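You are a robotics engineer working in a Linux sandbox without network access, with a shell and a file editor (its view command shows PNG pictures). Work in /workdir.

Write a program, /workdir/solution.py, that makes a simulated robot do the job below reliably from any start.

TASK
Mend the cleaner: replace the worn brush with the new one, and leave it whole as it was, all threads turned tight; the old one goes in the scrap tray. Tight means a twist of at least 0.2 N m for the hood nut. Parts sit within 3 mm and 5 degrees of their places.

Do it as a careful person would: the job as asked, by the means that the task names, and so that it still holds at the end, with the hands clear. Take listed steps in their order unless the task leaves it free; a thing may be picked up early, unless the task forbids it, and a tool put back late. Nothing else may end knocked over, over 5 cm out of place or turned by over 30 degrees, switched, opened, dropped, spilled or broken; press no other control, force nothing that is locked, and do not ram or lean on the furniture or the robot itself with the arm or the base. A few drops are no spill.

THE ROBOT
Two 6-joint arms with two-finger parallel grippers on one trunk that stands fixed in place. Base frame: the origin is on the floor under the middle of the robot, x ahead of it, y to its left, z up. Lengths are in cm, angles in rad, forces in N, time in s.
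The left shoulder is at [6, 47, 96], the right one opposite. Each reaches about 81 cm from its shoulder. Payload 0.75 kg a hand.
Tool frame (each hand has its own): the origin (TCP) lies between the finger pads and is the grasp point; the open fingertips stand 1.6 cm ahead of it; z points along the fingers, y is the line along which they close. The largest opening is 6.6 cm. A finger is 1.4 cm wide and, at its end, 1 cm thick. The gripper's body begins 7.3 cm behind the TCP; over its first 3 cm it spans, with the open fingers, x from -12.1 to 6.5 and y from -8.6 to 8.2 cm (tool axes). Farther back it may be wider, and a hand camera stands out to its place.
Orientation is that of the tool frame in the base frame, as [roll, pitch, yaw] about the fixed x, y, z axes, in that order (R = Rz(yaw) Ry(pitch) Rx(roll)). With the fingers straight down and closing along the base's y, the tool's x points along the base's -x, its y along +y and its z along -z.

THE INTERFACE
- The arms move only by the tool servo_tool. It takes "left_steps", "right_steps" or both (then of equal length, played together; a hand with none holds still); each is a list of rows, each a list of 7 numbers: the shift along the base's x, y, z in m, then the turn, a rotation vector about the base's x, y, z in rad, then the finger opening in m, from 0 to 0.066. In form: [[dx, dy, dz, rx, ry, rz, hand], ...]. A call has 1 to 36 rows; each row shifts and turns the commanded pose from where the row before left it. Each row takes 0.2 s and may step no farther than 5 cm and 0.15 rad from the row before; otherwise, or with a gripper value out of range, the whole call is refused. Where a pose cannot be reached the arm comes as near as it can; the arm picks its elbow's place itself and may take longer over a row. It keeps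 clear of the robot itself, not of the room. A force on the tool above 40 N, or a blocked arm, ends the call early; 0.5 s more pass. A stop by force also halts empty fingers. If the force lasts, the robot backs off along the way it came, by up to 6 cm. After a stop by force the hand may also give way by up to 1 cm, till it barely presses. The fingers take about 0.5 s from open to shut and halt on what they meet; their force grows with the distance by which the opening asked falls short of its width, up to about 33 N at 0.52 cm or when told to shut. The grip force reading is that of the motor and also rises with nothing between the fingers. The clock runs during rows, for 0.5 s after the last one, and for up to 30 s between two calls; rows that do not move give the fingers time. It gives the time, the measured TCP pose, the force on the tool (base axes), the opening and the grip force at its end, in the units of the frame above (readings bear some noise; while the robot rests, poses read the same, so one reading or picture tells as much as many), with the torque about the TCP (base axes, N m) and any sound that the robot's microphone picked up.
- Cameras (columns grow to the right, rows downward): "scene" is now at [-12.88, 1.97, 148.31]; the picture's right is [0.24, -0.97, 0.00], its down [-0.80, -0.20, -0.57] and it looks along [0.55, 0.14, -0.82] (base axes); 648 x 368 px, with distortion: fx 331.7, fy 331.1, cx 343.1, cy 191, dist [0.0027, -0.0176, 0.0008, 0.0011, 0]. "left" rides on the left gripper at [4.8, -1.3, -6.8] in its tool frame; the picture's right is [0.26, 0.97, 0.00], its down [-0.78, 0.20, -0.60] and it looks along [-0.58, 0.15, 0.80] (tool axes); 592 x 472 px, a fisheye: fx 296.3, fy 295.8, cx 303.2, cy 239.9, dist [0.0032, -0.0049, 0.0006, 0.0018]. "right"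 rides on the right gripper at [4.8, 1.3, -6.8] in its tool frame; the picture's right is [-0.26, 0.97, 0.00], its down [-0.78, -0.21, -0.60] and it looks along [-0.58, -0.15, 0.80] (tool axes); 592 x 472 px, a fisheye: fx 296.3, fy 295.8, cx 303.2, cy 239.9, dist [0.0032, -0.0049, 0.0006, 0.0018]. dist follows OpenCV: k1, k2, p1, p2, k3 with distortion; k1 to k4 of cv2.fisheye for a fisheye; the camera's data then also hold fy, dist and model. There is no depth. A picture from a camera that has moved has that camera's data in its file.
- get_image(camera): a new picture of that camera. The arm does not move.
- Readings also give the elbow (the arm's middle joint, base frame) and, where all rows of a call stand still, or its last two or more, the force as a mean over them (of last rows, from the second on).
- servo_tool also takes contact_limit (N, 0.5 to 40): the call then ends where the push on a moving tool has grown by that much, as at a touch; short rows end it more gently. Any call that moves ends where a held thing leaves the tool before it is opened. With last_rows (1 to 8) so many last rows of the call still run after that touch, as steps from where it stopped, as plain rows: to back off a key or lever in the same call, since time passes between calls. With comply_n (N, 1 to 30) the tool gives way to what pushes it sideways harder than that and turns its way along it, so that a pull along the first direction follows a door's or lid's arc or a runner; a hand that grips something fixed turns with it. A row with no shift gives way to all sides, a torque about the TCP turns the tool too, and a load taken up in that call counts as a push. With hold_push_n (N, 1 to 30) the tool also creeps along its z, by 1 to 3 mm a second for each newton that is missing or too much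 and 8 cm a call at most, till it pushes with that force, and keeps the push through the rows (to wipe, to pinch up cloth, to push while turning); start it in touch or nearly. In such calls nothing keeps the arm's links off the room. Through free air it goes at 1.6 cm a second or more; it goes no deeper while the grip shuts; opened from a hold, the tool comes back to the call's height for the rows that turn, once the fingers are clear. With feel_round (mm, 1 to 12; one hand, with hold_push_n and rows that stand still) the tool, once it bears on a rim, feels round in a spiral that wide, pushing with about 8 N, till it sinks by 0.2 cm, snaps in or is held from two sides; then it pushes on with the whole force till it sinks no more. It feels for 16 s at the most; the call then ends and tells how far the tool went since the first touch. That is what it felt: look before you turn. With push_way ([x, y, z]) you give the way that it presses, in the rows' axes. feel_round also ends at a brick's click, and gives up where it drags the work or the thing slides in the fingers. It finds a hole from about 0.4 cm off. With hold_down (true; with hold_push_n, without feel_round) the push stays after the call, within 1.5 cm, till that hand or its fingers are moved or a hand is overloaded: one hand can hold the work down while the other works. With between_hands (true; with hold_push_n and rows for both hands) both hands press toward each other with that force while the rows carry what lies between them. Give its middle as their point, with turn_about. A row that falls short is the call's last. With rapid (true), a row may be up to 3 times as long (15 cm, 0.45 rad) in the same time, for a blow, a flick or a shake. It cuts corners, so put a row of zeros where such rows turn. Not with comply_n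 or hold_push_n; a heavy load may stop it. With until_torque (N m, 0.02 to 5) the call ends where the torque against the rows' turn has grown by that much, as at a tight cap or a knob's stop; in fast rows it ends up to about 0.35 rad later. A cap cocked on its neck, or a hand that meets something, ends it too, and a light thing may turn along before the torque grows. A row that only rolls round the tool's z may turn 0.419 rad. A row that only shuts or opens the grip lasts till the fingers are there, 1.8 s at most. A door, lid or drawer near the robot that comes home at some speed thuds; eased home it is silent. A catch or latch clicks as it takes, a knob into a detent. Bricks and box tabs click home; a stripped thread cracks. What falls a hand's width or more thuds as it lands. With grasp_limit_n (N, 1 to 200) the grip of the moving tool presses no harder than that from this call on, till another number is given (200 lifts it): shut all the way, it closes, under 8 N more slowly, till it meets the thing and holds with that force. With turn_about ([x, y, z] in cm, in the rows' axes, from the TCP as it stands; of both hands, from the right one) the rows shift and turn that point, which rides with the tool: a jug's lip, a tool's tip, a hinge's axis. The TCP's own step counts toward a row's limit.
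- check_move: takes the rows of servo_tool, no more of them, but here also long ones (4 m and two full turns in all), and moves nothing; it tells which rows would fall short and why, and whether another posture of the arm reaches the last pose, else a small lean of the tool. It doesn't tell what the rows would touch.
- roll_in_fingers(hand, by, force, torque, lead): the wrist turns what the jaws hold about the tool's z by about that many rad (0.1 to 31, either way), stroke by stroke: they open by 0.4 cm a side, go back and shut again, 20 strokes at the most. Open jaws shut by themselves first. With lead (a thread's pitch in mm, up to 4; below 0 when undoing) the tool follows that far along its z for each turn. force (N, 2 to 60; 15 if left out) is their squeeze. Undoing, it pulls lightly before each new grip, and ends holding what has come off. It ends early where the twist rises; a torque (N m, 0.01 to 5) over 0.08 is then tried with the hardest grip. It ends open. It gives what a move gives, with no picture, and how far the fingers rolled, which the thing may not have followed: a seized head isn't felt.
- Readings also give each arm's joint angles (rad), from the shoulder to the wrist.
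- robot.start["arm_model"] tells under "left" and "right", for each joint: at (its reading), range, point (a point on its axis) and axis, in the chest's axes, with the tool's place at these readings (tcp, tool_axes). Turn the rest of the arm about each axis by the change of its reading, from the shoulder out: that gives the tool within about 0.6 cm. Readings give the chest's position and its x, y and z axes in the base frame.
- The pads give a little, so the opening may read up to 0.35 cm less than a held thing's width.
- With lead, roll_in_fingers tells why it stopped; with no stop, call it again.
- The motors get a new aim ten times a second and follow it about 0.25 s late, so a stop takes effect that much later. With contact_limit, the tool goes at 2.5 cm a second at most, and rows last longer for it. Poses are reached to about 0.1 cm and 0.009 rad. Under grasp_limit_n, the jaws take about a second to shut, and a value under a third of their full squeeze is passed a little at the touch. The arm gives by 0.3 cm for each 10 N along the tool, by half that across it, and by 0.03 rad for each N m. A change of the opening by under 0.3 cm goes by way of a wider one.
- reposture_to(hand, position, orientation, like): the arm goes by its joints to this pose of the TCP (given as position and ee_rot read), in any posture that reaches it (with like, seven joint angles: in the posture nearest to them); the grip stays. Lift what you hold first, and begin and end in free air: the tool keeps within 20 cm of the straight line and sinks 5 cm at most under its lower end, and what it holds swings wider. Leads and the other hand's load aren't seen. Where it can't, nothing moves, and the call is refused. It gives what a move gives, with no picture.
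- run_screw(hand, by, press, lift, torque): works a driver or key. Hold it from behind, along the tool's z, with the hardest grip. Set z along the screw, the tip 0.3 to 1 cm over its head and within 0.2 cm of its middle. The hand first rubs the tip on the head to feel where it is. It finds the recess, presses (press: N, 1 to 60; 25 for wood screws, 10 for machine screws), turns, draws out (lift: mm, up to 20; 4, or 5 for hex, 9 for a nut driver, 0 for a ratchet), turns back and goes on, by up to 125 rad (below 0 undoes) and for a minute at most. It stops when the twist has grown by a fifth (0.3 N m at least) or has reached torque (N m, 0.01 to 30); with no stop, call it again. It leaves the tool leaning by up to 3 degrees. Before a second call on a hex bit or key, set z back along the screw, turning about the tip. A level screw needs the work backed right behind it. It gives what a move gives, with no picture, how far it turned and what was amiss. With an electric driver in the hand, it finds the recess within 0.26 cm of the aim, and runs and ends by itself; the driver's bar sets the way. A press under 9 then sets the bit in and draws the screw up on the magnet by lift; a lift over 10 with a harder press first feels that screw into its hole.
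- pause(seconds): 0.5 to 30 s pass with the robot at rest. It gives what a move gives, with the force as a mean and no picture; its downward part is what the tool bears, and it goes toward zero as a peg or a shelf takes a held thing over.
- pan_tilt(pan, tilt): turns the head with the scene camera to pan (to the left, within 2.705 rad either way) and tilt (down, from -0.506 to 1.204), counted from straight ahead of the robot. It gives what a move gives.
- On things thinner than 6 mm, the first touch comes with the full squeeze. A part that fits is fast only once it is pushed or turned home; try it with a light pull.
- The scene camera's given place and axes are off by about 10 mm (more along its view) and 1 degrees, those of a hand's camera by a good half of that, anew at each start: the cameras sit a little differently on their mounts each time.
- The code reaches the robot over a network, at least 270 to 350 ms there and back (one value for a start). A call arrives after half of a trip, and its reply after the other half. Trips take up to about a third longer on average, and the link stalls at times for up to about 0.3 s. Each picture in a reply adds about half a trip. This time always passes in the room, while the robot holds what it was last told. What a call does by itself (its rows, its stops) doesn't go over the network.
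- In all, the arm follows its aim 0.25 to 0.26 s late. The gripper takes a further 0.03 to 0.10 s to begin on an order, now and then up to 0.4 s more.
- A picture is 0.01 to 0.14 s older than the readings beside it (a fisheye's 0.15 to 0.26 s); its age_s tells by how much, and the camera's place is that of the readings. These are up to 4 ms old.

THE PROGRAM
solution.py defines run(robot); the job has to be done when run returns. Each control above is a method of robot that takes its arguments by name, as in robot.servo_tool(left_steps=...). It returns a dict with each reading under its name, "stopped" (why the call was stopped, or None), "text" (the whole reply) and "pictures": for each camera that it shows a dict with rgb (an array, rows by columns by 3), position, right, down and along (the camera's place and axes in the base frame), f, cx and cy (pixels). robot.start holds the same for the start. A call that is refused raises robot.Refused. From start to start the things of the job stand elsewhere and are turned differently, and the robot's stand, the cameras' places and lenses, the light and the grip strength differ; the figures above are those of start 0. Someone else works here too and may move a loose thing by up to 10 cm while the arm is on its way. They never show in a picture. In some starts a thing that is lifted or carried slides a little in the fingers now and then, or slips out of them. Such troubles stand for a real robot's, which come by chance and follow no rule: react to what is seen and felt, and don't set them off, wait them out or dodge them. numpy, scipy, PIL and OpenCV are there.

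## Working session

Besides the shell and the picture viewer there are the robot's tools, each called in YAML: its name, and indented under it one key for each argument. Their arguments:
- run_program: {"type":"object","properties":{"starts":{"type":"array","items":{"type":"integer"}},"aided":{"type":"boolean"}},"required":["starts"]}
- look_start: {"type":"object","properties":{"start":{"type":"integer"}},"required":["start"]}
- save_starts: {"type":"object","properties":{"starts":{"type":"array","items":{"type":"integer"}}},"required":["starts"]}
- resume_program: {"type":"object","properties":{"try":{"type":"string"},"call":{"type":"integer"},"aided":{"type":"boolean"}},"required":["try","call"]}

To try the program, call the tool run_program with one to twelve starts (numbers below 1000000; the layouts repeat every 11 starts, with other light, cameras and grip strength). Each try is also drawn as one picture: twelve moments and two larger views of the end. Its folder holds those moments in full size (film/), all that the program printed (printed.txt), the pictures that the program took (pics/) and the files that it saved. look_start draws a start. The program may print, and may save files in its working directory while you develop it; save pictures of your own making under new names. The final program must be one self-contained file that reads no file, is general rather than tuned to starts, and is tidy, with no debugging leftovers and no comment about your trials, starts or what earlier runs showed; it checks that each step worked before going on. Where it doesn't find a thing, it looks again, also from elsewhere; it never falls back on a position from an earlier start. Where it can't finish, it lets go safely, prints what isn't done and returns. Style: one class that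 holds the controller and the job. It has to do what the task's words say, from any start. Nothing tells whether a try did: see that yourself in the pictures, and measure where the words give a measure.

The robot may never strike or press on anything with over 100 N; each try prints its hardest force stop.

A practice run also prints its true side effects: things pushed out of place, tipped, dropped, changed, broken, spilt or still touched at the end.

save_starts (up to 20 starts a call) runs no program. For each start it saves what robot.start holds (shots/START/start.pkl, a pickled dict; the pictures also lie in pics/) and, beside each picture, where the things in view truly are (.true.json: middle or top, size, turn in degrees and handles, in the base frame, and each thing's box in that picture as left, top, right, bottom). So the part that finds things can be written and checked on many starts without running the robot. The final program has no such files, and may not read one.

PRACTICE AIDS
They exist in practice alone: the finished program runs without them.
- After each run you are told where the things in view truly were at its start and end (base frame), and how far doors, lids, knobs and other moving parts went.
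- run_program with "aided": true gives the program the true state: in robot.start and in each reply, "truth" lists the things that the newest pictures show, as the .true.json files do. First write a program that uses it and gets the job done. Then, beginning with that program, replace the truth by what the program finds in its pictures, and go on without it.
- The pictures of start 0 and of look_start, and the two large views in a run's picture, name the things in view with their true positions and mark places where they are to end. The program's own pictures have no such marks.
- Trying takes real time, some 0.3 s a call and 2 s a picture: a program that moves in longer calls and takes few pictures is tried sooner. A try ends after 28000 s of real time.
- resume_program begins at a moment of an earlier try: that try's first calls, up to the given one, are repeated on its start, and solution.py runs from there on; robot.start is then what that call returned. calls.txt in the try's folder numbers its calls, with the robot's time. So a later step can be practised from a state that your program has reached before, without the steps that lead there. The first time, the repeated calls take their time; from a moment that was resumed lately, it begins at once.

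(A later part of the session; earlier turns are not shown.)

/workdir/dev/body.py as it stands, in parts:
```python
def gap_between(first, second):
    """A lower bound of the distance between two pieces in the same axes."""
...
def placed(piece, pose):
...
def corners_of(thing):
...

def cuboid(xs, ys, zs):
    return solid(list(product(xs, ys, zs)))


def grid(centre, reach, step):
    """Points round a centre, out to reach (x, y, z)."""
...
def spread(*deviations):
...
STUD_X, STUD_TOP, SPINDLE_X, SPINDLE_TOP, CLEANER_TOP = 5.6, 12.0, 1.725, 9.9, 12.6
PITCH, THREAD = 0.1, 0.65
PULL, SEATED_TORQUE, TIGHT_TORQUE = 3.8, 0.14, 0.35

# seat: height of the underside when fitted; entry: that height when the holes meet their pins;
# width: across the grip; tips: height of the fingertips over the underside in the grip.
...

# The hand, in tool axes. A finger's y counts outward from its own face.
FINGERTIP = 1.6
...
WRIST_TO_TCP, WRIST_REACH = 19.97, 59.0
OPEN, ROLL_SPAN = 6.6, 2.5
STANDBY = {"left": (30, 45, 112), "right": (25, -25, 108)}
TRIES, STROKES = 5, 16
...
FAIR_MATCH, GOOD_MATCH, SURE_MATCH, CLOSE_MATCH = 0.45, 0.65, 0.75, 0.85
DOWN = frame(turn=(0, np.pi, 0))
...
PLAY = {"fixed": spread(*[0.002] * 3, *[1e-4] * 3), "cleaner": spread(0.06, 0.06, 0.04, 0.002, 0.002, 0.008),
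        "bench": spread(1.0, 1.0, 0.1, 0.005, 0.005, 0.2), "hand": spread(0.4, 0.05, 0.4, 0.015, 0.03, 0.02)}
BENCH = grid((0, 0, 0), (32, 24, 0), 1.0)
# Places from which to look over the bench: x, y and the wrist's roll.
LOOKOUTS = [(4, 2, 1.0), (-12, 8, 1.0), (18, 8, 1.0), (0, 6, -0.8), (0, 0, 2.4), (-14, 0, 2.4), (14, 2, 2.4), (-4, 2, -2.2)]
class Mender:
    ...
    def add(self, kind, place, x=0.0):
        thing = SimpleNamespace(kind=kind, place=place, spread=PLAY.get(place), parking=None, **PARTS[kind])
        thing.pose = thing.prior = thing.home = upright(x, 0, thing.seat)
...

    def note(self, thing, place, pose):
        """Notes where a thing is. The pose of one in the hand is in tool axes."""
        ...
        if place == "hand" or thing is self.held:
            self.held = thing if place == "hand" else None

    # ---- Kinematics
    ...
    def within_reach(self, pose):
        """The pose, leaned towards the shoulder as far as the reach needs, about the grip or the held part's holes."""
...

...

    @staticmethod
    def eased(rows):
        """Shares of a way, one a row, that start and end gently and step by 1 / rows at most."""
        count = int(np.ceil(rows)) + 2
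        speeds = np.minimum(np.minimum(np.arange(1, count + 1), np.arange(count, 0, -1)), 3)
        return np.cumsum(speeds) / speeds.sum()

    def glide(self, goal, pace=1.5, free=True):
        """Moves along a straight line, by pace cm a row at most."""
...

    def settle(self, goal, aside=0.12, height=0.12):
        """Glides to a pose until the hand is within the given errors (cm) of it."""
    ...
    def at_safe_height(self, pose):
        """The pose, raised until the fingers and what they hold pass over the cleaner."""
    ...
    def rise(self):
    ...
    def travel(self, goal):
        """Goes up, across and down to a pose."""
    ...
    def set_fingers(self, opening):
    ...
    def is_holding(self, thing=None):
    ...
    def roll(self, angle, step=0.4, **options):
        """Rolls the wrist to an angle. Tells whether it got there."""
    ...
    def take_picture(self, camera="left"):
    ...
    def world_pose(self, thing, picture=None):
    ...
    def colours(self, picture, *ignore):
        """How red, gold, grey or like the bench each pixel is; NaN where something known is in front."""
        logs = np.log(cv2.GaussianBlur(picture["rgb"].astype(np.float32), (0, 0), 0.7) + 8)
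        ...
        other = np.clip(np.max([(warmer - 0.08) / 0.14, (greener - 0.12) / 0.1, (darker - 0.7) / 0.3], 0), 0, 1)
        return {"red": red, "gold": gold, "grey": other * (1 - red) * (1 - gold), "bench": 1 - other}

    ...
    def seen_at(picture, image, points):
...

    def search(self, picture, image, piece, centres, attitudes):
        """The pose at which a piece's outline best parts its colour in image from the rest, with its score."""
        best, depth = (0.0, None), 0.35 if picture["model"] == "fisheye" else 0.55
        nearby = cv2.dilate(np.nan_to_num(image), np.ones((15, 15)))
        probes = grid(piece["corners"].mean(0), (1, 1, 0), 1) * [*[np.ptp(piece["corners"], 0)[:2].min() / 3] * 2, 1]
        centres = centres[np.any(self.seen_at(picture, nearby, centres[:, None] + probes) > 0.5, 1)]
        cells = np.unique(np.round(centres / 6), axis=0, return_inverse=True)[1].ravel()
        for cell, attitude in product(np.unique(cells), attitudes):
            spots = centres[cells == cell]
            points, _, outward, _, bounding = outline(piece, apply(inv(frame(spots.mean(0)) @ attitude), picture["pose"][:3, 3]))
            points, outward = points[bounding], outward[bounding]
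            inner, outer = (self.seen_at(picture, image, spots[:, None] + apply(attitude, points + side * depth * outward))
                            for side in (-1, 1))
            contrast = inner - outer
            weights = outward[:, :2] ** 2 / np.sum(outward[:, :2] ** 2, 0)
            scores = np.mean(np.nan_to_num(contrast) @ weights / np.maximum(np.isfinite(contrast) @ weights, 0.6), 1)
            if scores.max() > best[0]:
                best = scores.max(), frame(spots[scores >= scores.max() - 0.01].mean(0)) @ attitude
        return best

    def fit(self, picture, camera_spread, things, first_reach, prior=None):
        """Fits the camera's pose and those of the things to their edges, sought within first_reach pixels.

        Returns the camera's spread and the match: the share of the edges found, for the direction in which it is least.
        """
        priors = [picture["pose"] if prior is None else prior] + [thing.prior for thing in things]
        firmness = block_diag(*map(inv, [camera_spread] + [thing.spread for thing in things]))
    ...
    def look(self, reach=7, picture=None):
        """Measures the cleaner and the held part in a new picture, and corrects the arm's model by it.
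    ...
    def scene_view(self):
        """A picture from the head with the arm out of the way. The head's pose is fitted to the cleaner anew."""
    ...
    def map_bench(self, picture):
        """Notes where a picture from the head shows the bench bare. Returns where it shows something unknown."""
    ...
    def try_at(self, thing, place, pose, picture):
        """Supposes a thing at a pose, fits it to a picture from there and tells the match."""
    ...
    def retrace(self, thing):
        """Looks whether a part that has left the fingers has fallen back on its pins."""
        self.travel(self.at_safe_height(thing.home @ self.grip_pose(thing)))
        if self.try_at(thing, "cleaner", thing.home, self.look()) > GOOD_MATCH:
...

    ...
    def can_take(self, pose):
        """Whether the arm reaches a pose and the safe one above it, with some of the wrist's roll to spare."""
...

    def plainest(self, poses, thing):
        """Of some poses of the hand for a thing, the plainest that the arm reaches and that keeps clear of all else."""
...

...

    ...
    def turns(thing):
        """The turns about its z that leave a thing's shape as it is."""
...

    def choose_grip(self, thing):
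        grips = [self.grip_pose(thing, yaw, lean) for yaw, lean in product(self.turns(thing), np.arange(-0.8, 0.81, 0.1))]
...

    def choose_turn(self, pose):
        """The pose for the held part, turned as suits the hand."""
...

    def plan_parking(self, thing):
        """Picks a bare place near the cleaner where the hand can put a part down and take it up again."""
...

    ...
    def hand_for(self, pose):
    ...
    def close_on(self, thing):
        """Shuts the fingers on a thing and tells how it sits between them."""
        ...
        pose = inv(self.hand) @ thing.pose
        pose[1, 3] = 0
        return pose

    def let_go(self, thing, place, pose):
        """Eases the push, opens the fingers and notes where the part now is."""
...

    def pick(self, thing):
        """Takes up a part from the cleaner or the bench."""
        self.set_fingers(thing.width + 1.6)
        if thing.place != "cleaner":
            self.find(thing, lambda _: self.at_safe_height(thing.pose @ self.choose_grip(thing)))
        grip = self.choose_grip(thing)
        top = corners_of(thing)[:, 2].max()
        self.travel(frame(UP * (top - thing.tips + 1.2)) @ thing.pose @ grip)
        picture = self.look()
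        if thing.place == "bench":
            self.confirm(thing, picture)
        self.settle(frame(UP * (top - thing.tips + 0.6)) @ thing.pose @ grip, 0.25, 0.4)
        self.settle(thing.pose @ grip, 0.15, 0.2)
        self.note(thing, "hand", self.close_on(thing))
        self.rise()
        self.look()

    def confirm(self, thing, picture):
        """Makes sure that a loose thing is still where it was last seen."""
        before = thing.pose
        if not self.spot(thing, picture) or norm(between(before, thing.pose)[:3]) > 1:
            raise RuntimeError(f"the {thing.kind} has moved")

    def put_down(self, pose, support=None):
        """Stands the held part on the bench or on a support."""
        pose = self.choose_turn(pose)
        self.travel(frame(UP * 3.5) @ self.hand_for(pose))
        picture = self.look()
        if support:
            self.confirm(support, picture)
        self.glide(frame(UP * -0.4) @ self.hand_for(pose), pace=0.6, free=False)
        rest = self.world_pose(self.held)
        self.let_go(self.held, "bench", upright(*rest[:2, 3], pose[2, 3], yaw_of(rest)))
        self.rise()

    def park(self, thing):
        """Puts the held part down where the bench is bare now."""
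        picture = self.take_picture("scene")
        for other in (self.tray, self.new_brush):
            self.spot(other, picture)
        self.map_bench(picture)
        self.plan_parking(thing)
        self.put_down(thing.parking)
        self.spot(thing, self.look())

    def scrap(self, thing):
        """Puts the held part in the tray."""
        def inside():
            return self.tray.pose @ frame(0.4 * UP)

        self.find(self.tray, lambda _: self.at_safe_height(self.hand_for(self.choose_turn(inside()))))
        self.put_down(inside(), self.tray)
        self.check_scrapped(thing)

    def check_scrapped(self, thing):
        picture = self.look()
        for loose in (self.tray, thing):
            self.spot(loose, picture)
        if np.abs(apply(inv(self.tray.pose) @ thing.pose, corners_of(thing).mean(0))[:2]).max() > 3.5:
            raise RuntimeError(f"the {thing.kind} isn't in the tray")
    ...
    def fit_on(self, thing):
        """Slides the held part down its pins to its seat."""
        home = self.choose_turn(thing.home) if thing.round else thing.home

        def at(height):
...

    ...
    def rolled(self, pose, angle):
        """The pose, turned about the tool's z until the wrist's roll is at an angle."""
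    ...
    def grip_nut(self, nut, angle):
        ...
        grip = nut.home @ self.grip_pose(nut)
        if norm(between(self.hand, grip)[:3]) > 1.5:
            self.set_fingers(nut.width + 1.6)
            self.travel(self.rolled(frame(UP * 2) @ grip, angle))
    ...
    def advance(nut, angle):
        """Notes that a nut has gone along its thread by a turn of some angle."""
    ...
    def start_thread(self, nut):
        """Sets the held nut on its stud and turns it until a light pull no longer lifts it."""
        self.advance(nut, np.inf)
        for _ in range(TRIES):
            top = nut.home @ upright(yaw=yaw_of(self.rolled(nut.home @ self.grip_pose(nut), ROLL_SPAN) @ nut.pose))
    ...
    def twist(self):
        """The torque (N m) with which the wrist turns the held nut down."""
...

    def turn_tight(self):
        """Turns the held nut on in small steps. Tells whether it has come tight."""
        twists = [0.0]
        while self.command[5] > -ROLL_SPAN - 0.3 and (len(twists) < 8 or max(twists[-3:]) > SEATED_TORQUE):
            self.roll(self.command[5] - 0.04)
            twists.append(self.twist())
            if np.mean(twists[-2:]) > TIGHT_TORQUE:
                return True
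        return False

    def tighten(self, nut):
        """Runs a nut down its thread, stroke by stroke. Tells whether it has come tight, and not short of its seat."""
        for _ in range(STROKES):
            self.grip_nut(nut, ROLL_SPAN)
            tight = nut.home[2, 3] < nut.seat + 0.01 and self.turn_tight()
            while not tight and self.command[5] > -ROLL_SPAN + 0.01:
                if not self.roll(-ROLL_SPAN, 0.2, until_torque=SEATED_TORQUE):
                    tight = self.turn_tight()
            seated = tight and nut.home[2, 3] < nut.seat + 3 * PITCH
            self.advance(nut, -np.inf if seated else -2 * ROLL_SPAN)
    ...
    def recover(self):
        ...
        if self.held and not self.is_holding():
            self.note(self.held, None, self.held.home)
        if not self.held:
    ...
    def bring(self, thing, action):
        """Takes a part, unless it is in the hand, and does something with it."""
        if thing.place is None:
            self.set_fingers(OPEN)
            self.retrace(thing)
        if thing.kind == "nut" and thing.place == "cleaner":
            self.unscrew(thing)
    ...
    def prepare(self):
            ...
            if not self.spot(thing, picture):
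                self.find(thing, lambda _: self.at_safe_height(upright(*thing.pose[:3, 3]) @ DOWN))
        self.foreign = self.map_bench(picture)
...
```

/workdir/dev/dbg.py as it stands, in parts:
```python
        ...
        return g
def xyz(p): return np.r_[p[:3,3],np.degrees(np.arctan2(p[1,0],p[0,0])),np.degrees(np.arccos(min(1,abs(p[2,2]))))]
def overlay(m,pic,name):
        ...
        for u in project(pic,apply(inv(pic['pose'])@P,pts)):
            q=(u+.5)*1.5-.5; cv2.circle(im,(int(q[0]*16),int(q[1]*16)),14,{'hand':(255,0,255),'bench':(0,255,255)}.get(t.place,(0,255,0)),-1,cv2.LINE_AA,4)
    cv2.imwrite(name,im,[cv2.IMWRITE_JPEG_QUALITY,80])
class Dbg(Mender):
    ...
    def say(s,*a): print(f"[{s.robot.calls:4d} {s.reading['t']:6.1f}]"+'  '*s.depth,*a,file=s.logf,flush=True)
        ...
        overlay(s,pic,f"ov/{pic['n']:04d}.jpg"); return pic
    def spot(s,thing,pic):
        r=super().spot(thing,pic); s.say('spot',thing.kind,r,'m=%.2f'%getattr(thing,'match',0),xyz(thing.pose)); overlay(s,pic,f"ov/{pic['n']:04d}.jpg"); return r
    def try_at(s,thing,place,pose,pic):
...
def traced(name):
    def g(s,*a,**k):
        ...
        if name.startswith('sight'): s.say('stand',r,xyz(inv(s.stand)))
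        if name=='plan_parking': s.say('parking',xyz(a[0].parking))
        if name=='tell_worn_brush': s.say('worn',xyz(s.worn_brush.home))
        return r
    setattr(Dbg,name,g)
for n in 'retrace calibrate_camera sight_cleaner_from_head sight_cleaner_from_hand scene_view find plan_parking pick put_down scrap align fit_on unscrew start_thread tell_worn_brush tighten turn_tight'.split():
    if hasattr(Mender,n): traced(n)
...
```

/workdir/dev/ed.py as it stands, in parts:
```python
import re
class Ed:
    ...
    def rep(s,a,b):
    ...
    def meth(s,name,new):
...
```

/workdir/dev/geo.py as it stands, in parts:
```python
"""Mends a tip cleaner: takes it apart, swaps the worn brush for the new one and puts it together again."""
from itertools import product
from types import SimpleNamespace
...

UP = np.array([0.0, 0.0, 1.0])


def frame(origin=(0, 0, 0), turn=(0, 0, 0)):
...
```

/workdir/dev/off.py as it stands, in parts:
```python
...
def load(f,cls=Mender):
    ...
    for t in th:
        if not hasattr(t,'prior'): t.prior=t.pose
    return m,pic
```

```bash
cd /workdir; for r in 126 127; do echo == $r; awk '/== step 13/{p=1} p' runs/027_start$r/log.txt | awk '/torque grew/{q=1} q' | grep "roll\|TRUE hood nut\|fingers" | sed 's/  */ /g; s/\[ /[/g; s/, (-5.*//' | cut -c1-120 | head -52; done
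```

```text
== 126
[543 1193.2] TRUE hood nut [(5.52, -0.0, 11.9, 158.0, 0)
[543 1198.3] roll -2.5 {'until_torque': 0.14} ->-0.101 [5.67 0.12 13.35 96.94 5.11] twist -0.13 gap 2.42
[544 1199.5] roll -0.14100000000000001 {} ->-0.101 [5.67 0.11 13.44 96.94 5.29] twist 0.18 gap 2.42
[545 1199.5] TRUE hood nut [(5.52, -0.0, 11.9, 156.0, 0)
[545 1200.7] roll -0.18100000000000002 {} ->-0.134 [5.64 0.07 13.35 95.06 5.23] twist 0.20 gap 2.42
[546 1200.7] TRUE hood nut [(5.52, -0.0, 11.9, 154.0, 0)
[546 1202.0] roll -0.22100000000000003 {} ->-0.169 [5.65 0.07 13.44 93.12 5.24] twist 0.28 gap 2.42
[547 1202.0] TRUE hood nut [(5.52, -0.0, 11.9, 152.0, 0)
[547 1203.2] roll -0.261 {} ->-0.211 [5.62 0.04 13.39 90.72 5.19] twist 0.31 gap 2.42
[548 1203.2] TRUE hood nut [(5.52, -0.0, 11.9, 150.0, 0)
[548 1204.4] roll -0.301 {} ->-0.248 [5.61 0.08 13.41 88.59 5.2 ] twist 0.34 gap 2.42
[549 1204.4] TRUE hood nut [(5.52, -0.0, 11.9, 148.0, 0)
[549 1205.6] roll -0.34099999999999997 {} ->-0.286 [5.61 0.08 13.41 86.41 5.2 ] twist 0.34 gap 2.42
[550 1205.6] TRUE hood nut [(5.52, -0.0, 11.9, 147.0, 0)
[550 1206.8] roll -0.38099999999999995 {} ->-0.323 [5.6 0.08 13.41 84.28 5.2 ] twist 0.32 gap 2.42
[551 1206.8] TRUE hood nut [(5.52, -0.0, 11.9, 146.0, 0)
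[551 1208.1] roll -0.42099999999999993 {} ->-0.360 [5.61 0.06 13.41 82.15 5.26] twist 0.35 gap 2.42
[552 1208.1] TRUE hood nut [(5.52, -0.0, 11.9, 145.0, 0)
[552 1209.3] roll -0.4609999999999999 {} ->-0.407 [5.61 0.06 13.41 79.45 5.26] twist 0.29 gap 2.42
[553 1210.6] roll -0.5009999999999999 {} ->-0.450 [5.63 0.11 13.35 76.97 5.15] twist 0.24 gap 2.4
[554 1211.8] roll -0.5409999999999999 {} ->-0.492 [5.63 0.11 13.35 74.55 5.16] twist 0.22 gap 2.39
[555 1211.8] TRUE hood nut [(5.52, -0.0, 11.9, 144.0, 0)
[555 1213.0] roll -0.581 {} ->-0.525 [5.63 0.11 13.35 72.66 5.16] twist 0.27 gap 2.38
[556 1214.3] roll -0.621 {} ->-0.562 [5.63 0.11 13.35 70.53 5.17] twist 0.31 gap 2.38
[557 1215.6] roll -0.661 {} ->-0.593 [5.62 0.11 13.35 68.76 5.17] twist 0.40 gap 2.38
[558 1215.6] TRUE hood nut [(5.52, -0.0, 11.9, 143.0, 0)
[559 1216.8] TRUE hood nut [(5.52, -0.0, 11.9, 144.0, 0)
[559 1218.0] fingers 4.1 {} 4.07 0.1 [5.68 0.07 13.35 69.54 5.4 ]
[564 1228.1] fingers 4.1 {} 4.07 0.1 [20. 9.04 21.78 -178.78 3.69]
== 127
[538 1216.9] TRUE hood nut [(5.59, -0.07, 11.9, 104.0, 0)
[538 1221.7] roll -2.5 {'until_torque': 0.14} ->-0.623 [5.53 0.03 13.46 75.58 0.89] twist -0.20 gap 2.4
[539 1223.1] roll -0.663 {} ->-0.618 [5.52 0.07 13.46 75.86 0.97] twist 0.16 gap 2.4
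[540 1223.1] TRUE hood nut [(5.59, -0.07, 11.9, 103.0, 0)
[540 1224.4] roll -0.7030000000000001 {} ->-0.648 [5.53 0.03 13.46 74.14 0.89] twist 0.30 gap 2.4
[541 1224.4] TRUE hood nut [(5.59, -0.07, 11.9, 100.0, 0)
[541 1225.8] roll -0.7430000000000001 {} ->-0.686 [5.53 0.03 13.46 71.97 0.89] twist 0.22 gap 2.4
[542 1225.8] TRUE hood nut [(5.59, -0.07, 11.9, 98.0, 0)
[542 1227.2] roll -0.7830000000000001 {} ->-0.723 [5.53 0.03 13.46 69.85 0.9 ] twist 0.30 gap 2.4
[543 1227.2] TRUE hood nut [(5.59, -0.07, 11.9, 96.0, 0)
[543 1228.5] roll -0.8230000000000002 {} ->-0.763 [5.53 0.04 13.46 67.55 0.9 ] twist 0.33 gap 2.4
[544 1228.5] TRUE hood nut [(5.59, -0.07, 11.9, 94.0, 0)
[544 1229.7] roll -0.8630000000000002 {} ->-0.799 [5.53 0.04 13.46 65.49 0.91] twist 0.32 gap 2.4
[545 1229.7] TRUE hood nut [(5.59, -0.07, 11.9, 92.0, 0)
[545 1231.0] roll -0.9030000000000002 {} ->-0.834 [5.53 0.04 13.46 63.49 0.91] twist 0.38 gap 2.4
[546 1231.0] TRUE hood nut [(5.59, -0.07, 11.9, 91.0, 0)
[546 1232.4] roll -0.9430000000000003 {} ->-0.878 [5.51 0.03 13.46 60.98 0.88] twist 0.31 gap 2.4
[547 1232.4] TRUE hood nut [(5.59, -0.07, 11.9, 90.0, 0)
[547 1233.8] roll -0.9830000000000003 {} ->-0.916 [5.51 0.03 13.46 58.81 0.88] twist 0.37 gap 2.4
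[548 1235.1] roll -1.0230000000000004 {} ->-0.958 [5.6 0.07 13.46 56.51 0.89] twist 0.30 gap 2.4
[549 1236.4] roll -1.0630000000000004 {} ->-1.004 [5.6 0.07 13.46 53.88 0.89] twist 0.28 gap 2.39
[550 1236.4] TRUE hood nut [(5.59, -0.07, 11.9, 89.0, 0)
[550 1237.7] roll -1.1030000000000004 {} ->-1.051 [5.6 0.07 13.46 51.19 0.89] twist 0.30 gap 2.38
[551 1239.0] roll -1.1430000000000005 {} ->-1.093 [5.59 0.11 13.46 48.78 0.98] twist 0.24 gap 2.38
[552 1240.4] roll -1.1830000000000005 {} ->-1.131 [5.58 0.11 13.46 46.6 0.98] twist 0.24 gap 2.37
[553 1241.7] roll -1.2230000000000005 {} ->-1.164 [5.58 0.11 13.46 44.71 0.98] twist 0.31 gap 2.35
[554 1241.7] TRUE hood nut [(5.59, -0.07, 11.9, 88.0, 0)
[554 1243.1] roll -1.2630000000000006 {} ->-1.199 [5.68 0.15 13.46 42.82 0.98] twist 0.36 gap 2.35
[555 1244.4] roll -1.3030000000000006 {} ->-1.229 [5.68 0.15 13.46 41.1 0.98] twist 0.47 gap 2.35
[556 1244.4] TRUE hood nut [(5.59, -0.07, 11.9, 87.0, 0)
[557 1245.7] TRUE hood nut [(5.59, -0.07, 11.9, 88.0, 0)
[557 1247.1] fingers 4.1 {} 4.04 0.1 [5.67 0.15 13.46 42.38 1.18]
[562 1258.0] fingers 4.1 {} 4.04 0.2 [19.94 9.01 21.84 -178.49 0.28]
```

```bash
cd /workdir
cp dev/body.py dev/body_v1.py; cd dev; python3 - <<'EOF'
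from ed import Ed
e=Ed()
i=e.t.index('# seat: height of the underside'); j=e.t.index('# The hand, in tool axes')
e.t=e.t[:i]+'''# seat: height of the underside when fitted; entry: that height when the holes meet their pins; width: across the grip;
# grips: height of the grip over the underside, for a hand that leans on the part by 0, 1, 2 ... eighths of a turn;
# tilts: how it may come to lie, as turns about its y.
SLANTS = (0, 0.14, -0.14, 0.28, -0.28, 0.45, -0.45)
BRUSH = dict(seat=4.4, entry=SPINDLE_TOP, width=1.5, grips=(3.85, 4.15, 4.1), tilts=(0, QUARTER, -QUARTER), round=True)
PLATE = dict(entry=STUD_TOP, grips=(0.55, 0.87), tilts=SLANTS, round=False)
PARTS = {
    "base": dict(colour="grey", seat=0.0, round=False, pieces=[
        block(16.0, 8.4, -0.5, 4.3, fillet=0.55), cuboid((-10.3, 10.3), (-1.4, 1.4), (0, 0.4))] + [
        piece for side in (-1, 1) for piece in (
            drum(0.59, 4.3, 9.3, side * STUD_X), drum(0.25, 9.3, 11.95, side * STUD_X),
            drum(0.57, 4.3, 4.4, side * SPINDLE_X), drum(0.29, 4.4, 9.78, side * SPINDLE_X))]),
    "tray": dict(colour="gold", seat=0.0, round=False, pieces=[block(9.0, 9.0, 0, 2.3, fillet=0.3)]),
    "brush": dict(BRUSH, colour="gold", pieces=[drum(1.5, 0, 2.97), drum(0.76, 2.97, 4.6, bore=0.38)]),
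    "worn brush": dict(BRUSH, colour="grey", pieces=[drum(1.355, 0, 2.97), drum(0.76, 2.97, 4.6, bore=0.38)]),
    "bridge": dict(PLATE, colour="grey", seat=9.3, width=2.4, pieces=[
        block(13.2, 2.42, 0, 0.8, holes=[(x, 0.35) for x in (-STUD_X, -SPINDLE_X, SPINDLE_X, STUD_X)] + [(0, 0.58)])]),
    "guard": dict(PLATE, colour="red", seat=10.4, width=3.2, pieces=[
        block(13.4, 3.2, 0, 0.8, holes=[(-STUD_X, 0.35), (STUD_X, 0.35), (0, 0.5)])]),
    "hood": dict(colour="grey", seat=4.3, entry=STUD_TOP - 5.8, width=5.2, grips=(4.4, 4.7), tilts=SLANTS[:3], round=False,
                 pieces=[block(14.6, 5.2, 0, 6.1, holes=[(-STUD_X, 0.375), (STUD_X, 0.375), (0, 0.8)])]),
    "nut": dict(colour="grey", seat=11.2, entry=STUD_TOP, width=2.5, grips=(0.9, 1.2, 0.9, 0.65, 0.7),
                tilts=(0, QUARTER, -QUARTER, np.pi), round=True, pieces=[drum(1.26, 0.4, 1.4, bore=0.36), drum(0.65, 0, 0.4)]),
}

'''+e.t[j:]
e.rep("PULL, SEATED_TORQUE, TIGHT_TORQUE = 3.8, 0.14, 0.35","PULL = 3.8\n# Readings of the wrist's torque (N m), which hold about 0.05 of friction: on the seat, tight, and not to be passed.\nSEATED_TORQUE, TIGHT_TORQUE, FULL_TORQUE = 0.14, 0.27, 0.38")
e.rep("OPEN, ROLL_SPAN = 6.6, 2.5","OPEN, ROLL_SPAN, MAX_LEAN = 6.6, 2.5, 0.9")
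e.rep('''"hand": spread(0.4, 0.05, 0.4, 0.015, 0.03, 0.02)}
''','''"astray": spread(1.0, 1.0, 0.4, 0.1, 0.1, 0.2),
        "hand": spread(0.4, 0.05, 0.4, 0.015, 0.03, 0.02)}
LOOSE = ("bench", "astray")
''')
e.rep("parking=None, **PARTS[kind])","parking=None, fallen=False, **PARTS[kind])")
e.rep('''            self.held = thing if place == "hand" else None
''','''            self.held, thing.fallen = thing if place == "hand" else None, place is None
''')
e.rep('''"""How red, gold, grey or like the bench each pixel is; NaN where something known is in front."""''',
      '''"""Each pixel's colour, and how red, gold, grey or like the bench it is; NaN where something known is in front."""''')
e.rep('''return {"red": red,''','''return {"any": logs, "red": red,''')
e.meth('search','''
    def search(self, picture, image, piece, centres, attitudes):
        """The pose at which a piece's outline best parts its colour in image from the rest, with its score.

        In an image of full colours, any step across the outline counts.
        """
        best, depth = (0.0, None), 0.35 if picture["model"] == "fisheye" else 0.55
        if image.ndim == 2:
            nearby = cv2.dilate(np.nan_to_num(image), np.ones((15, 15)))
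            step = np.ptp(piece["corners"], 0)[:2].min() / 3
            probes = grid(apply(attitudes[0], piece["corners"].mean(0)), (step, step, 0), step)
            centres = centres[np.any(self.seen_at(picture, nearby, centres[:, None] + probes) > 0.5, 1)]
        cells = np.unique(np.round(centres / 6), axis=0, return_inverse=True)[1].ravel()
        for cell, attitude in product(np.unique(cells), attitudes):
            spots = centres[cells == cell]
            points, _, outward, _, bounding = outline(piece, apply(inv(frame(spots.mean(0)) @ attitude), picture["pose"][:3, 3]))
            points, outward = apply(attitude, points[bounding]), outward[bounding] @ attitude[:3, :3].T
            inner, outer = (self.seen_at(picture, image, spots[:, None] + points + side * depth * outward) for side in (-1, 1))
            contrast = inner - outer if image.ndim == 2 else np.minimum(norm(inner - outer, axis=-1) / 0.3, 1)
            weights = (outward @ np.c_[attitude[:3, 1], np.cross(attitude[:3, 1], UP)]) ** 2
            weights /= weights.sum(0) + 1e-9
            scores = np.mean(np.nan_to_num(contrast) @ weights / np.maximum(np.isfinite(contrast) @ weights, 0.6), 1)
            if scores.max() > best[0]:
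                best = scores.max(), frame(spots[scores >= scores.max() - 0.01].mean(0)) @ attitude
        return best
''')
e.meth('guesses','''
    def sweeps(self, thing, picture):
        """Where to seek a loose thing, the plainest first: a place, the image to search, centres and attitudes."""
        place, known = thing.place, thing.pose
        colour = self.colours(picture, thing)[thing.colour]
        if place in LOOSE:
            yaws = [0] if thing.round else np.linspace(-0.4, 0.4, 9)
            yield (place, colour, grid(known[:3, 3], (2.4, 2.4, 0), 0.3),
                   [upright(yaw=yaw) @ frame(-known[:3, 3]) @ known for yaw in yaws])
        bench, base = grid(0, (32, 24, 0), 0.4), corners_of(self.base).max(0)
        bench = bench[np.any(np.abs(bench[:, :2]) > base[:2] + [-1.5, 0.8], 1) & ~self.foreign[KDTree(BENCH).query(bench)[1]]]
        yield "bench", colour, bench, attitudes_of(thing, 0, yaw_of(known))
        if thing.fallen:
            under = [other for other in self.things if other.place in ("fixed", "cleaner") and not other.round]
            colours = self.colours(picture, thing, *under)["any"]
            for tilt in thing.tilts:
                attitudes = attitudes_of(thing, tilt, yaw_of(known))
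                for height in (thing.seat, thing.entry):
                    yield "astray", colours, grid(height * UP, (8 if thing.round else 3, 4, 0), 0.4), attitudes
                if tilt:
                    yield "astray", colour, bench, attitudes
''')
e.meth('spot','''
    def spot(self, thing, picture, far=True):
        """Seeks a loose thing in a picture, in doubt where it was last. Tells whether it is seen."""
        place, known, sweeps = thing.place, thing.pose, list(self.sweeps(thing, picture))
        fits, enough = [], CLOSE_MATCH if thing.fallen else SURE_MATCH
        for sweep in [None] * (place in LOOSE) + sweeps[:None if far else 1]:
            score, pose = self.search(picture, sweep[1], thing.pieces[0], *sweep[2:]) if sweep else (1, known)
            if score > 0.45:
                match = self.try_at(thing, sweep[0] if sweep else place, pose, picture)
                nearby = place in LOOSE and norm(between(known, thing.pose) * [1, 1, 1, 3, 3, 0]) < 2
                fits.append((match + nearby * (GOOD_MATCH - FAIR_MATCH), thing.place, thing.pose))
                if match > enough:
                    break
        match, *found = max(fits, key=lambda fit: fit[0], default=(0,))
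        self.note(thing, *(found if match > GOOD_MATCH else (place, known)))
        return match > GOOD_MATCH
''')
e.meth('retrace','')
e.meth('find','''
    def find(self, thing):
        """Makes sure of a loose thing's place from right over it. Where it isn't there, looks from elsewhere."""
        if thing.place and self.sight(thing):
            return
        for lookout in ["here", "head", *LOOKOUTS]:
            if lookout in LOOKOUTS:
                self.travel(self.rolled(upright(*lookout[:2], CLEANER_TOP + 8) @ DOWN, lookout[2]))
            picture = self.scene_view() if lookout == "head" else self.look()
            for other in self.things:
                if other.place in LOOSE and other is not thing:
                    self.spot(other, picture, far=False)
            if self.spot(thing, picture) and self.sight(thing):
                return
        raise RuntimeError(f"the {thing.kind} wasn't found")

    def sight(self, thing):
        """Goes over a loose thing and looks at it, until it is seen where it was thought to be."""
        for _ in range(3):
            before = thing.pose
            self.travel(self.at_safe_height(frame(top_of(thing) + 7 * UP) @ DOWN))
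            if not self.spot(thing, self.look()):
                break
            if norm(between(before, thing.pose)[:3]) < 2:
                return True
        self.note(thing, None, thing.pose)
        return False
''')
e.meth('plainest','''
    def plainest(self, poses, thing, opening, axis=UP):
        """Of some poses of the hand at a thing, the one most along an axis that is in reach and clear of all else.

        None if there is no such pose.
        """
        def awkwardness(pose):
            return (5 * norm(between(pose, self.within_reach(pose))[3:]) + np.arccos(np.clip(-pose[:3, 2] @ axis, -1, 1))
                    + 0.05 * norm(between(DOWN, pose)[3:]))

        cramped = []
        for pose in sorted((pose for pose in poses if -pose[2, 2] > np.cos(MAX_LEAN)), key=awkwardness):
            room = self.room(self.within_reach(pose), opening, thing)
            if room > 0.1 and self.can_take(pose):
                if room > 0.55:
                    return pose
                cramped.append((room, pose))
        return max(cramped, key=lambda option: option[0], default=(0, None))[1]
''')
e.meth('grip_pose','''
    @staticmethod
    def grip_pose(thing, yaw=0.0, lean=0.0):
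        """The hand's pose in a thing's axes when it holds it."""
        height = np.interp(abs(lean), np.arange(len(thing.grips)) * np.pi / 4, thing.grips)
        aside = 0.05 if thing.kind == "nut" and abs(lean) < 0.2 else 0.35
        return upright(z=height, yaw=yaw) @ DOWN @ frame(turn=(0, lean, 0)) @ frame((-aside, 0, 0.4 - FINGERTIP))
''')
e.meth('choose_grip','''
    def choose_grip(self, thing, pose):
        """The hand's pose in the axes of a thing at a pose, or None. Takes a tipped part so that it can be set up."""
        steps = (len(thing.grips) - 1) * 8
        grips = [pose @ self.grip_pose(thing, yaw, lean / 10) for yaw, lean in product(self.turns(thing), range(-steps, steps + 1))]
        hand = self.plainest(grips, thing, thing.width + 1.6, UP if thing is self.worn_brush else pose[:3, 2])
        return None if hand is None else inv(pose) @ hand
''')
e.meth('choose_turn','''
    def choose_turn(self, places, tilts=(0,)):
        """A pose for the held part at one of some places, turned as suits the hand, and as upright as the grip allows.

        A part that has to lie is laid with its top towards the arm, from where it can be taken to be set up.
        """
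        thing = self.held
        for tilt, place in product(tilts, places):
            poses = [place @ upright(yaw=yaw) @ resting(thing, tilt) for yaw in self.turns(thing)]
            hands = [self.hand_for(pose) for pose in poses if abs(pose[2, 2]) > 0.5 or pose[1, 2] > 0.3]
            hand = self.plainest(hands, thing, thing.width + 1.6)
            if hand is not None:
                return hand @ thing.pose
        raise RuntimeError(f"the hand has no room to put the {thing.kind} down")
''')
e.meth('plan_parking','''
    def parking_places(self, thing):
        """Bare places where the hand can put a part down and take it up again, those near the cleaner first."""
        size = corners_of(thing).max(0)[:2]
        others = [(other.pieces[0], other.parking if other.place in ("cleaner", "hand") else other.pose)
                  for other in self.things if other is not thing and other.place]
        boxes = [apply(pose, piece["corners"])[:, :2] for piece, pose in others if pose is not None]
        spots = sorted(product(BENCH[self.free], (0,) if thing.round else (0, -QUARTER)),
                       key=lambda spot: norm(spot[0] - (0, 11, 0)) - 6 * spot[1] + 3 * max(0, 2 - spot[0][1]))
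        for margin, (centre, yaw) in product((2.2, 1.4), spots):
            half = (size[::-1] if yaw else size) + margin
            if (np.any(np.all(np.abs(BENCH[~self.free] - centre)[:, :2] < half, 1))
                    or any(np.all((box.min(0) < centre[:2] + half) & (box.max(0) > centre[:2] - half)) for box in boxes)):
                continue
            pose = upright(*centre, yaw)
            hand = pose @ self.grip_pose(thing)
            if norm(between(hand, self.within_reach(hand))[3:]) < 0.06 and self.room(hand, thing.width + 1.6, thing) > 0.7:
                yield pose

    def plan_drag(self, thing):
        """The shortest shift over the bare bench that takes a loose thing to where the hand can grip it."""
        others = [placed(piece, other.pose) for other in self.things for piece in other.pieces
                  if other.place and other is not thing]
        for shift in sorted(grid(0, (12, 12, 0), 2), key=norm):
            way = [placed(thing.pieces[0], frame(share * shift) @ thing.pose) for share in (0.25, 0.5, 0.75, 1)]
            if (min(gap_between(piece, other) for piece, other in product(way, others)) > -0.1
                    and not self.foreign[KDTree(BENCH).query(way[-1]["corners"])[1]].any()):
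                grip = self.choose_grip(thing, frame(shift) @ thing.pose)
                if grip is not None and self.room(frame(shift) @ thing.pose @ grip, thing.width + 1.6, thing) > 0.55:
                    return shift + unit(shift)
        raise RuntimeError(f"the hand has no room at the {thing.kind}")
''')
e.rep('''        pose[1, 3] = 0
        return pose
''','''        pose[1, 3] = 0
        return pose @ upright(yaw=np.arctan2(-pose[1, 0], pose[1, 1])) if thing.round else pose
''')
e.meth('pick','''
    def pick(self, thing):
        """Takes up a part from the cleaner or from where it lies."""
        self.set_fingers(thing.width + 1.6)
        if thing.place != "cleaner":
            self.find(thing)
        grip = self.choose_grip(thing, thing.pose)
        if grip is None:
            self.drag(thing)
            raise RuntimeError(f"the {thing.kind} had to be drawn into the open")
        depth = top_of(thing)[2] - apply(thing.pose @ grip, FINGERTIP * UP)[2]
        self.travel(frame(UP * (depth + 1.2)) @ thing.pose @ grip)
        picture = self.look()
        if thing.place in LOOSE:
            self.confirm(thing, picture)
        self.settle(frame(UP * (depth + 0.6)) @ thing.pose @ grip, 0.25, 0.4)
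        self.settle(thing.pose @ grip, 0.15, 0.2)
        self.note(thing, "hand", self.close_on(thing))
        self.rise()
        self.look()

    def drag(self, thing):
        """Draws a loose thing out of a cramped place, with the shut fingertips on its top."""
        shift = self.plan_drag(thing)
        touch = self.plainest([frame(top_of(thing), yaw * UP) @ DOWN @ frame((-0.4, 0, -FINGERTIP))
                               for yaw in np.arange(24) * np.pi / 12], thing, 0)
        if touch is None or thing.place not in LOOSE or thing.pose[2, 3] > 2:
            raise RuntimeError(f"the hand has no room at the {thing.kind}")
        self.travel(frame(UP * 2) @ touch)
        self.confirm(thing, self.look())
        self.set_fingers(0)
        self.settle(frame(UP) @ touch, 0.15, 0.4)
        for goal in (-1.5 * UP, shift - 1.5 * UP, shift + 2 * UP):
            self.glide(frame(goal) @ touch, pace=0.5, free=False)
        self.note(thing, thing.place, frame(shift) @ thing.pose)
''')
e.meth('confirm','''
    def confirm(self, thing, picture):
        """Makes sure that a loose thing is still where it was last seen."""
        before = thing.pose
        if not self.spot(thing, picture) or norm(between(before, thing.pose) * [1, 1, 1, 3, 3, 0]) > 1:
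            raise RuntimeError(f"the {thing.kind} has moved")
''')
e.meth('put_down','''
    def put_down(self, places, support=None):
        """Puts the held part down at one of some places on the bench or on a support."""
        thing = self.held
        pose = self.choose_turn(places, thing.tilts if thing.round else (0,))
        self.travel(frame(UP * 3.5) @ self.hand_for(pose))
        picture = self.look()
        if support:
            self.confirm(support, picture)
        self.glide(frame(UP * -0.4) @ self.hand_for(pose), pace=0.6, free=False)
        self.let_go(thing, "bench", frame(between(pose, self.world_pose(thing))[:3] * [1, 1, 0]) @ pose)
        self.rise()
''')
e.meth('park','''
    def park(self, thing):
        """Stands the held part where the bench is bare now. A tipped one may have to be laid down and taken anew."""
        for _ in range(TRIES):
            picture = self.take_picture("scene")
            for other in (self.tray, self.new_brush):
                if other.place == "bench":
                    self.spot(other, picture)
            self.map_bench(picture)
            self.put_down(list(islice(self.parking_places(thing), 0, 200, 5)))
            thing.fallen = thing.pose[2, 2] < 0.9
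            self.spot(thing, self.look())
            if thing.pose[2, 2] > 0.9:
                return
            self.pick(thing)
        raise RuntimeError(f"the {thing.kind} couldn't be stood up")

    def straighten_grip(self, lean):
        """Parks the held part and takes it anew if the hand leans on it by more than an angle."""
        thing = self.held
        if -thing.pose[2, 2] < np.cos(lean):
            self.park(thing)
            self.pick(thing)
''')
e.meth('scrap','''
    def scrap(self, thing):
        """Puts the held part in the tray, and looks that it is there."""
        self.find(self.tray)
        self.put_down([self.tray.pose @ frame(0.4 * UP)], self.tray)
        picture = self.look()
        for loose in (self.tray, thing):
            self.spot(loose, picture)
        if np.abs(apply(inv(self.tray.pose), top_of(thing))[:2]).max() > 3.5:
            raise RuntimeError(f"the {thing.kind} isn't in the tray")
''')
e.meth('check_scrapped','')
e.rep('''        home = self.choose_turn(thing.home) if thing.round else thing.home
''','''        self.straighten_grip(0.6)
        home = self.choose_turn([thing.home]) if thing.round else thing.home
''')
e.rep('''        self.advance(nut, np.inf)
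''','''        self.straighten_grip(0.15)
        self.advance(nut, np.inf)
''')
e.rep('''        if norm(between(self.hand, grip)[:3]) > 1.5:
''','''        if norm(between(self.hand, self.rolled(grip, angle))[:3] * [3, 3, 1]) > 1.5:
''')
e.meth('turn_tight','''
    def turn_tight(self):
        """Turns the gripped nut on in small steps for as long as it resists. Tells whether it has come tight."""
        twists = [0.0] * 6
        for step in range(12):
            if self.command[5] < -ROLL_SPAN - 0.3 or (step > 3 and max(twists[-3:]) < SEATED_TORQUE):
                return False
            self.roll(self.command[5] - 0.04)
            twists.append(self.twist())
            if np.mean(twists[-2:]) > FULL_TORQUE:
                return True
        return np.mean(twists[-6:]) > TIGHT_TORQUE
''')
e.rep('''            tight = nut.home[2, 3] < nut.seat + 0.01 and self.turn_tight()
            while not tight and self.command[5] > -ROLL_SPAN + 0.01:
                if not self.roll(-ROLL_SPAN, 0.2, until_torque=SEATED_TORQUE):
                    tight = self.turn_tight()
''','''            tight, stride = False, 0.2 if nut.home[2, 3] < nut.seat + 1.2 * PITCH else 2 * np.pi
            while not tight and self.command[5] > -ROLL_SPAN + 0.01:
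                free = self.roll(max(self.command[5] - stride, -ROLL_SPAN), 0.2, until_torque=SEATED_TORQUE)
                if not self.is_holding(nut):
                    raise RuntimeError("the fingers slid off a nut")
                tight = (not free or self.twist() > SEATED_TORQUE) and self.turn_tight()
''')
e.rep("self.note(self.held, None, self.held.home)","self.note(self.held, None, self.world_pose(self.held))")
e.rep('''        if thing.place is None:
            self.set_fingers(OPEN)
            self.retrace(thing)
''','')
e.rep("self.find(thing, lambda _: self.at_safe_height(upright(*thing.pose[:3, 3]) @ DOWN))","self.find(thing)")
e.rep("            self.plan_parking(thing)\n","            thing.parking = next(self.parking_places(thing), None)\n")
e.save()
g=Ed('/workdir/dev/geo.py')
g.rep("import product","import islice, product")
g.rep("UP = np.array([0.0, 0.0, 1.0])\n","UP = np.array([0.0, 0.0, 1.0])\nQUARTER = np.pi / 2\n")
g.rep('''def cuboid(''','''def top_of(thing):
    """The point over the middle of a thing's body that is as high as its top."""
    middle = apply(thing.pose, thing.pieces[0]["corners"].mean(0))
    return np.r_[middle[:2], apply(thing.pose, corners_of(thing))[:, 2].max()]


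def resting(thing, tilt):
    """The pose of a thing that rests, turned about its y, on a level surface with its body over the origin."""
    pose = frame(turn=(0, tilt, 0)) @ frame(-thing.pieces[0]["corners"].mean(0))
    pose[2, 3] -= apply(pose, corners_of(thing))[:, 2].min()
    return pose


def attitudes_of(thing, tilt, yaw):
    """A resting thing's poses over half a turn round a yaw, as many as its outline tells apart."""
    count = 31 if not thing.round else 13 if abs(tilt) == QUARTER else 1
    return [upright(yaw=yaw + turn) @ resting(thing, tilt) for turn in (np.arange(count) - count // 2) * np.pi / count]


def cuboid(''')
g.save()
d=Ed('/workdir/dev/dbg.py')
d.rep("""    def spot(s,thing,pic):
        r=super().spot(thing,pic); s.say('spot',thing.kind,r,'m=%.2f'%getattr(thing,'match',0),xyz(thing.pose)); overlay(s,pic,f"ov/{pic['n']:04d}.jpg"); return r""",
"""    def spot(s,thing,pic,far=True):
        r=super().spot(thing,pic,far); s.say('spot',thing.kind,r,thing.place,'m=%.2f'%getattr(thing,'match',0),xyz(thing.pose)); overlay(s,pic,f"ov/{pic['n']:04d}.jpg"); return r""")
d.rep("np.degrees(np.arccos(min(1,abs(p[2,2]))))]","np.degrees(np.arccos(np.clip(p[2,2]*(-1 if hand else 1),-1,1)))]")
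d.rep("def xyz(p): return","def xyz(p,hand=None):\n    hand=p[2,2]<-.55 and p[2,3]>1.6 if hand is None else hand\n    return")
d.rep("'bench':(0,255,255)}","'bench':(0,255,255),'astray':(255,255,0)}")
d.rep("retrace calibrate","drag park calibrate")
d.rep("        if name=='plan_parking': s.say('parking',xyz(a[0].parking))\n","")
d.save()
o=Ed('/workdir/dev/off.py')
o.rep("        if not hasattr(t,'prior'): t.prior=t.pose\n","        if not hasattr(t,'prior'): t.prior=t.pose\n        if not hasattr(t,'fallen'): t.fallen=False\n    m.worn_brush=next((t for t in th if t.kind=='worn brush'),None)\n    if not hasattr(m,'foreign'): m.foreign=np.zeros(len(BENCH),bool)\n")
o.save()
EOF
./build.sh; grep -n "tips\b" mender.py; python3 -m pyflakes mender.py
```

```text
1046:        """Draws a loose thing out of a cramped place, with the shut fingertips on its top."""Traceback (most recent call last):
  File "<stdin>", line 363, in <module>
  File "/workdir/dev/ed.py", line 5, in rep
    assert s.t.count(a)==1,(s.t.count(a),a); s.t=s.t.replace(a,b)
           ^^^^^^^^^^^^^^^
AssertionError: (0, 'def cuboid(')
Traceback (most recent call last):
  File "<string>", line 1, in <module>
    import sys; sys.path.insert(0,'/workdir/dev'); import mender
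                                                   ^^^^^^^^^^^^^
  File "/workdir/dev/mender.py", line 226, in <module>
    BRUSH = dict(seat=4.4, entry=SPINDLE_TOP, width=1.5, grips=(3.85, 4.15, 4.1), tilts=(0, QUARTER, -QUARTER), round=True)
                                                                                            ^^^^^^^
NameError: name 'QUARTER' is not defined
python3.13: No module named pyflakes
```

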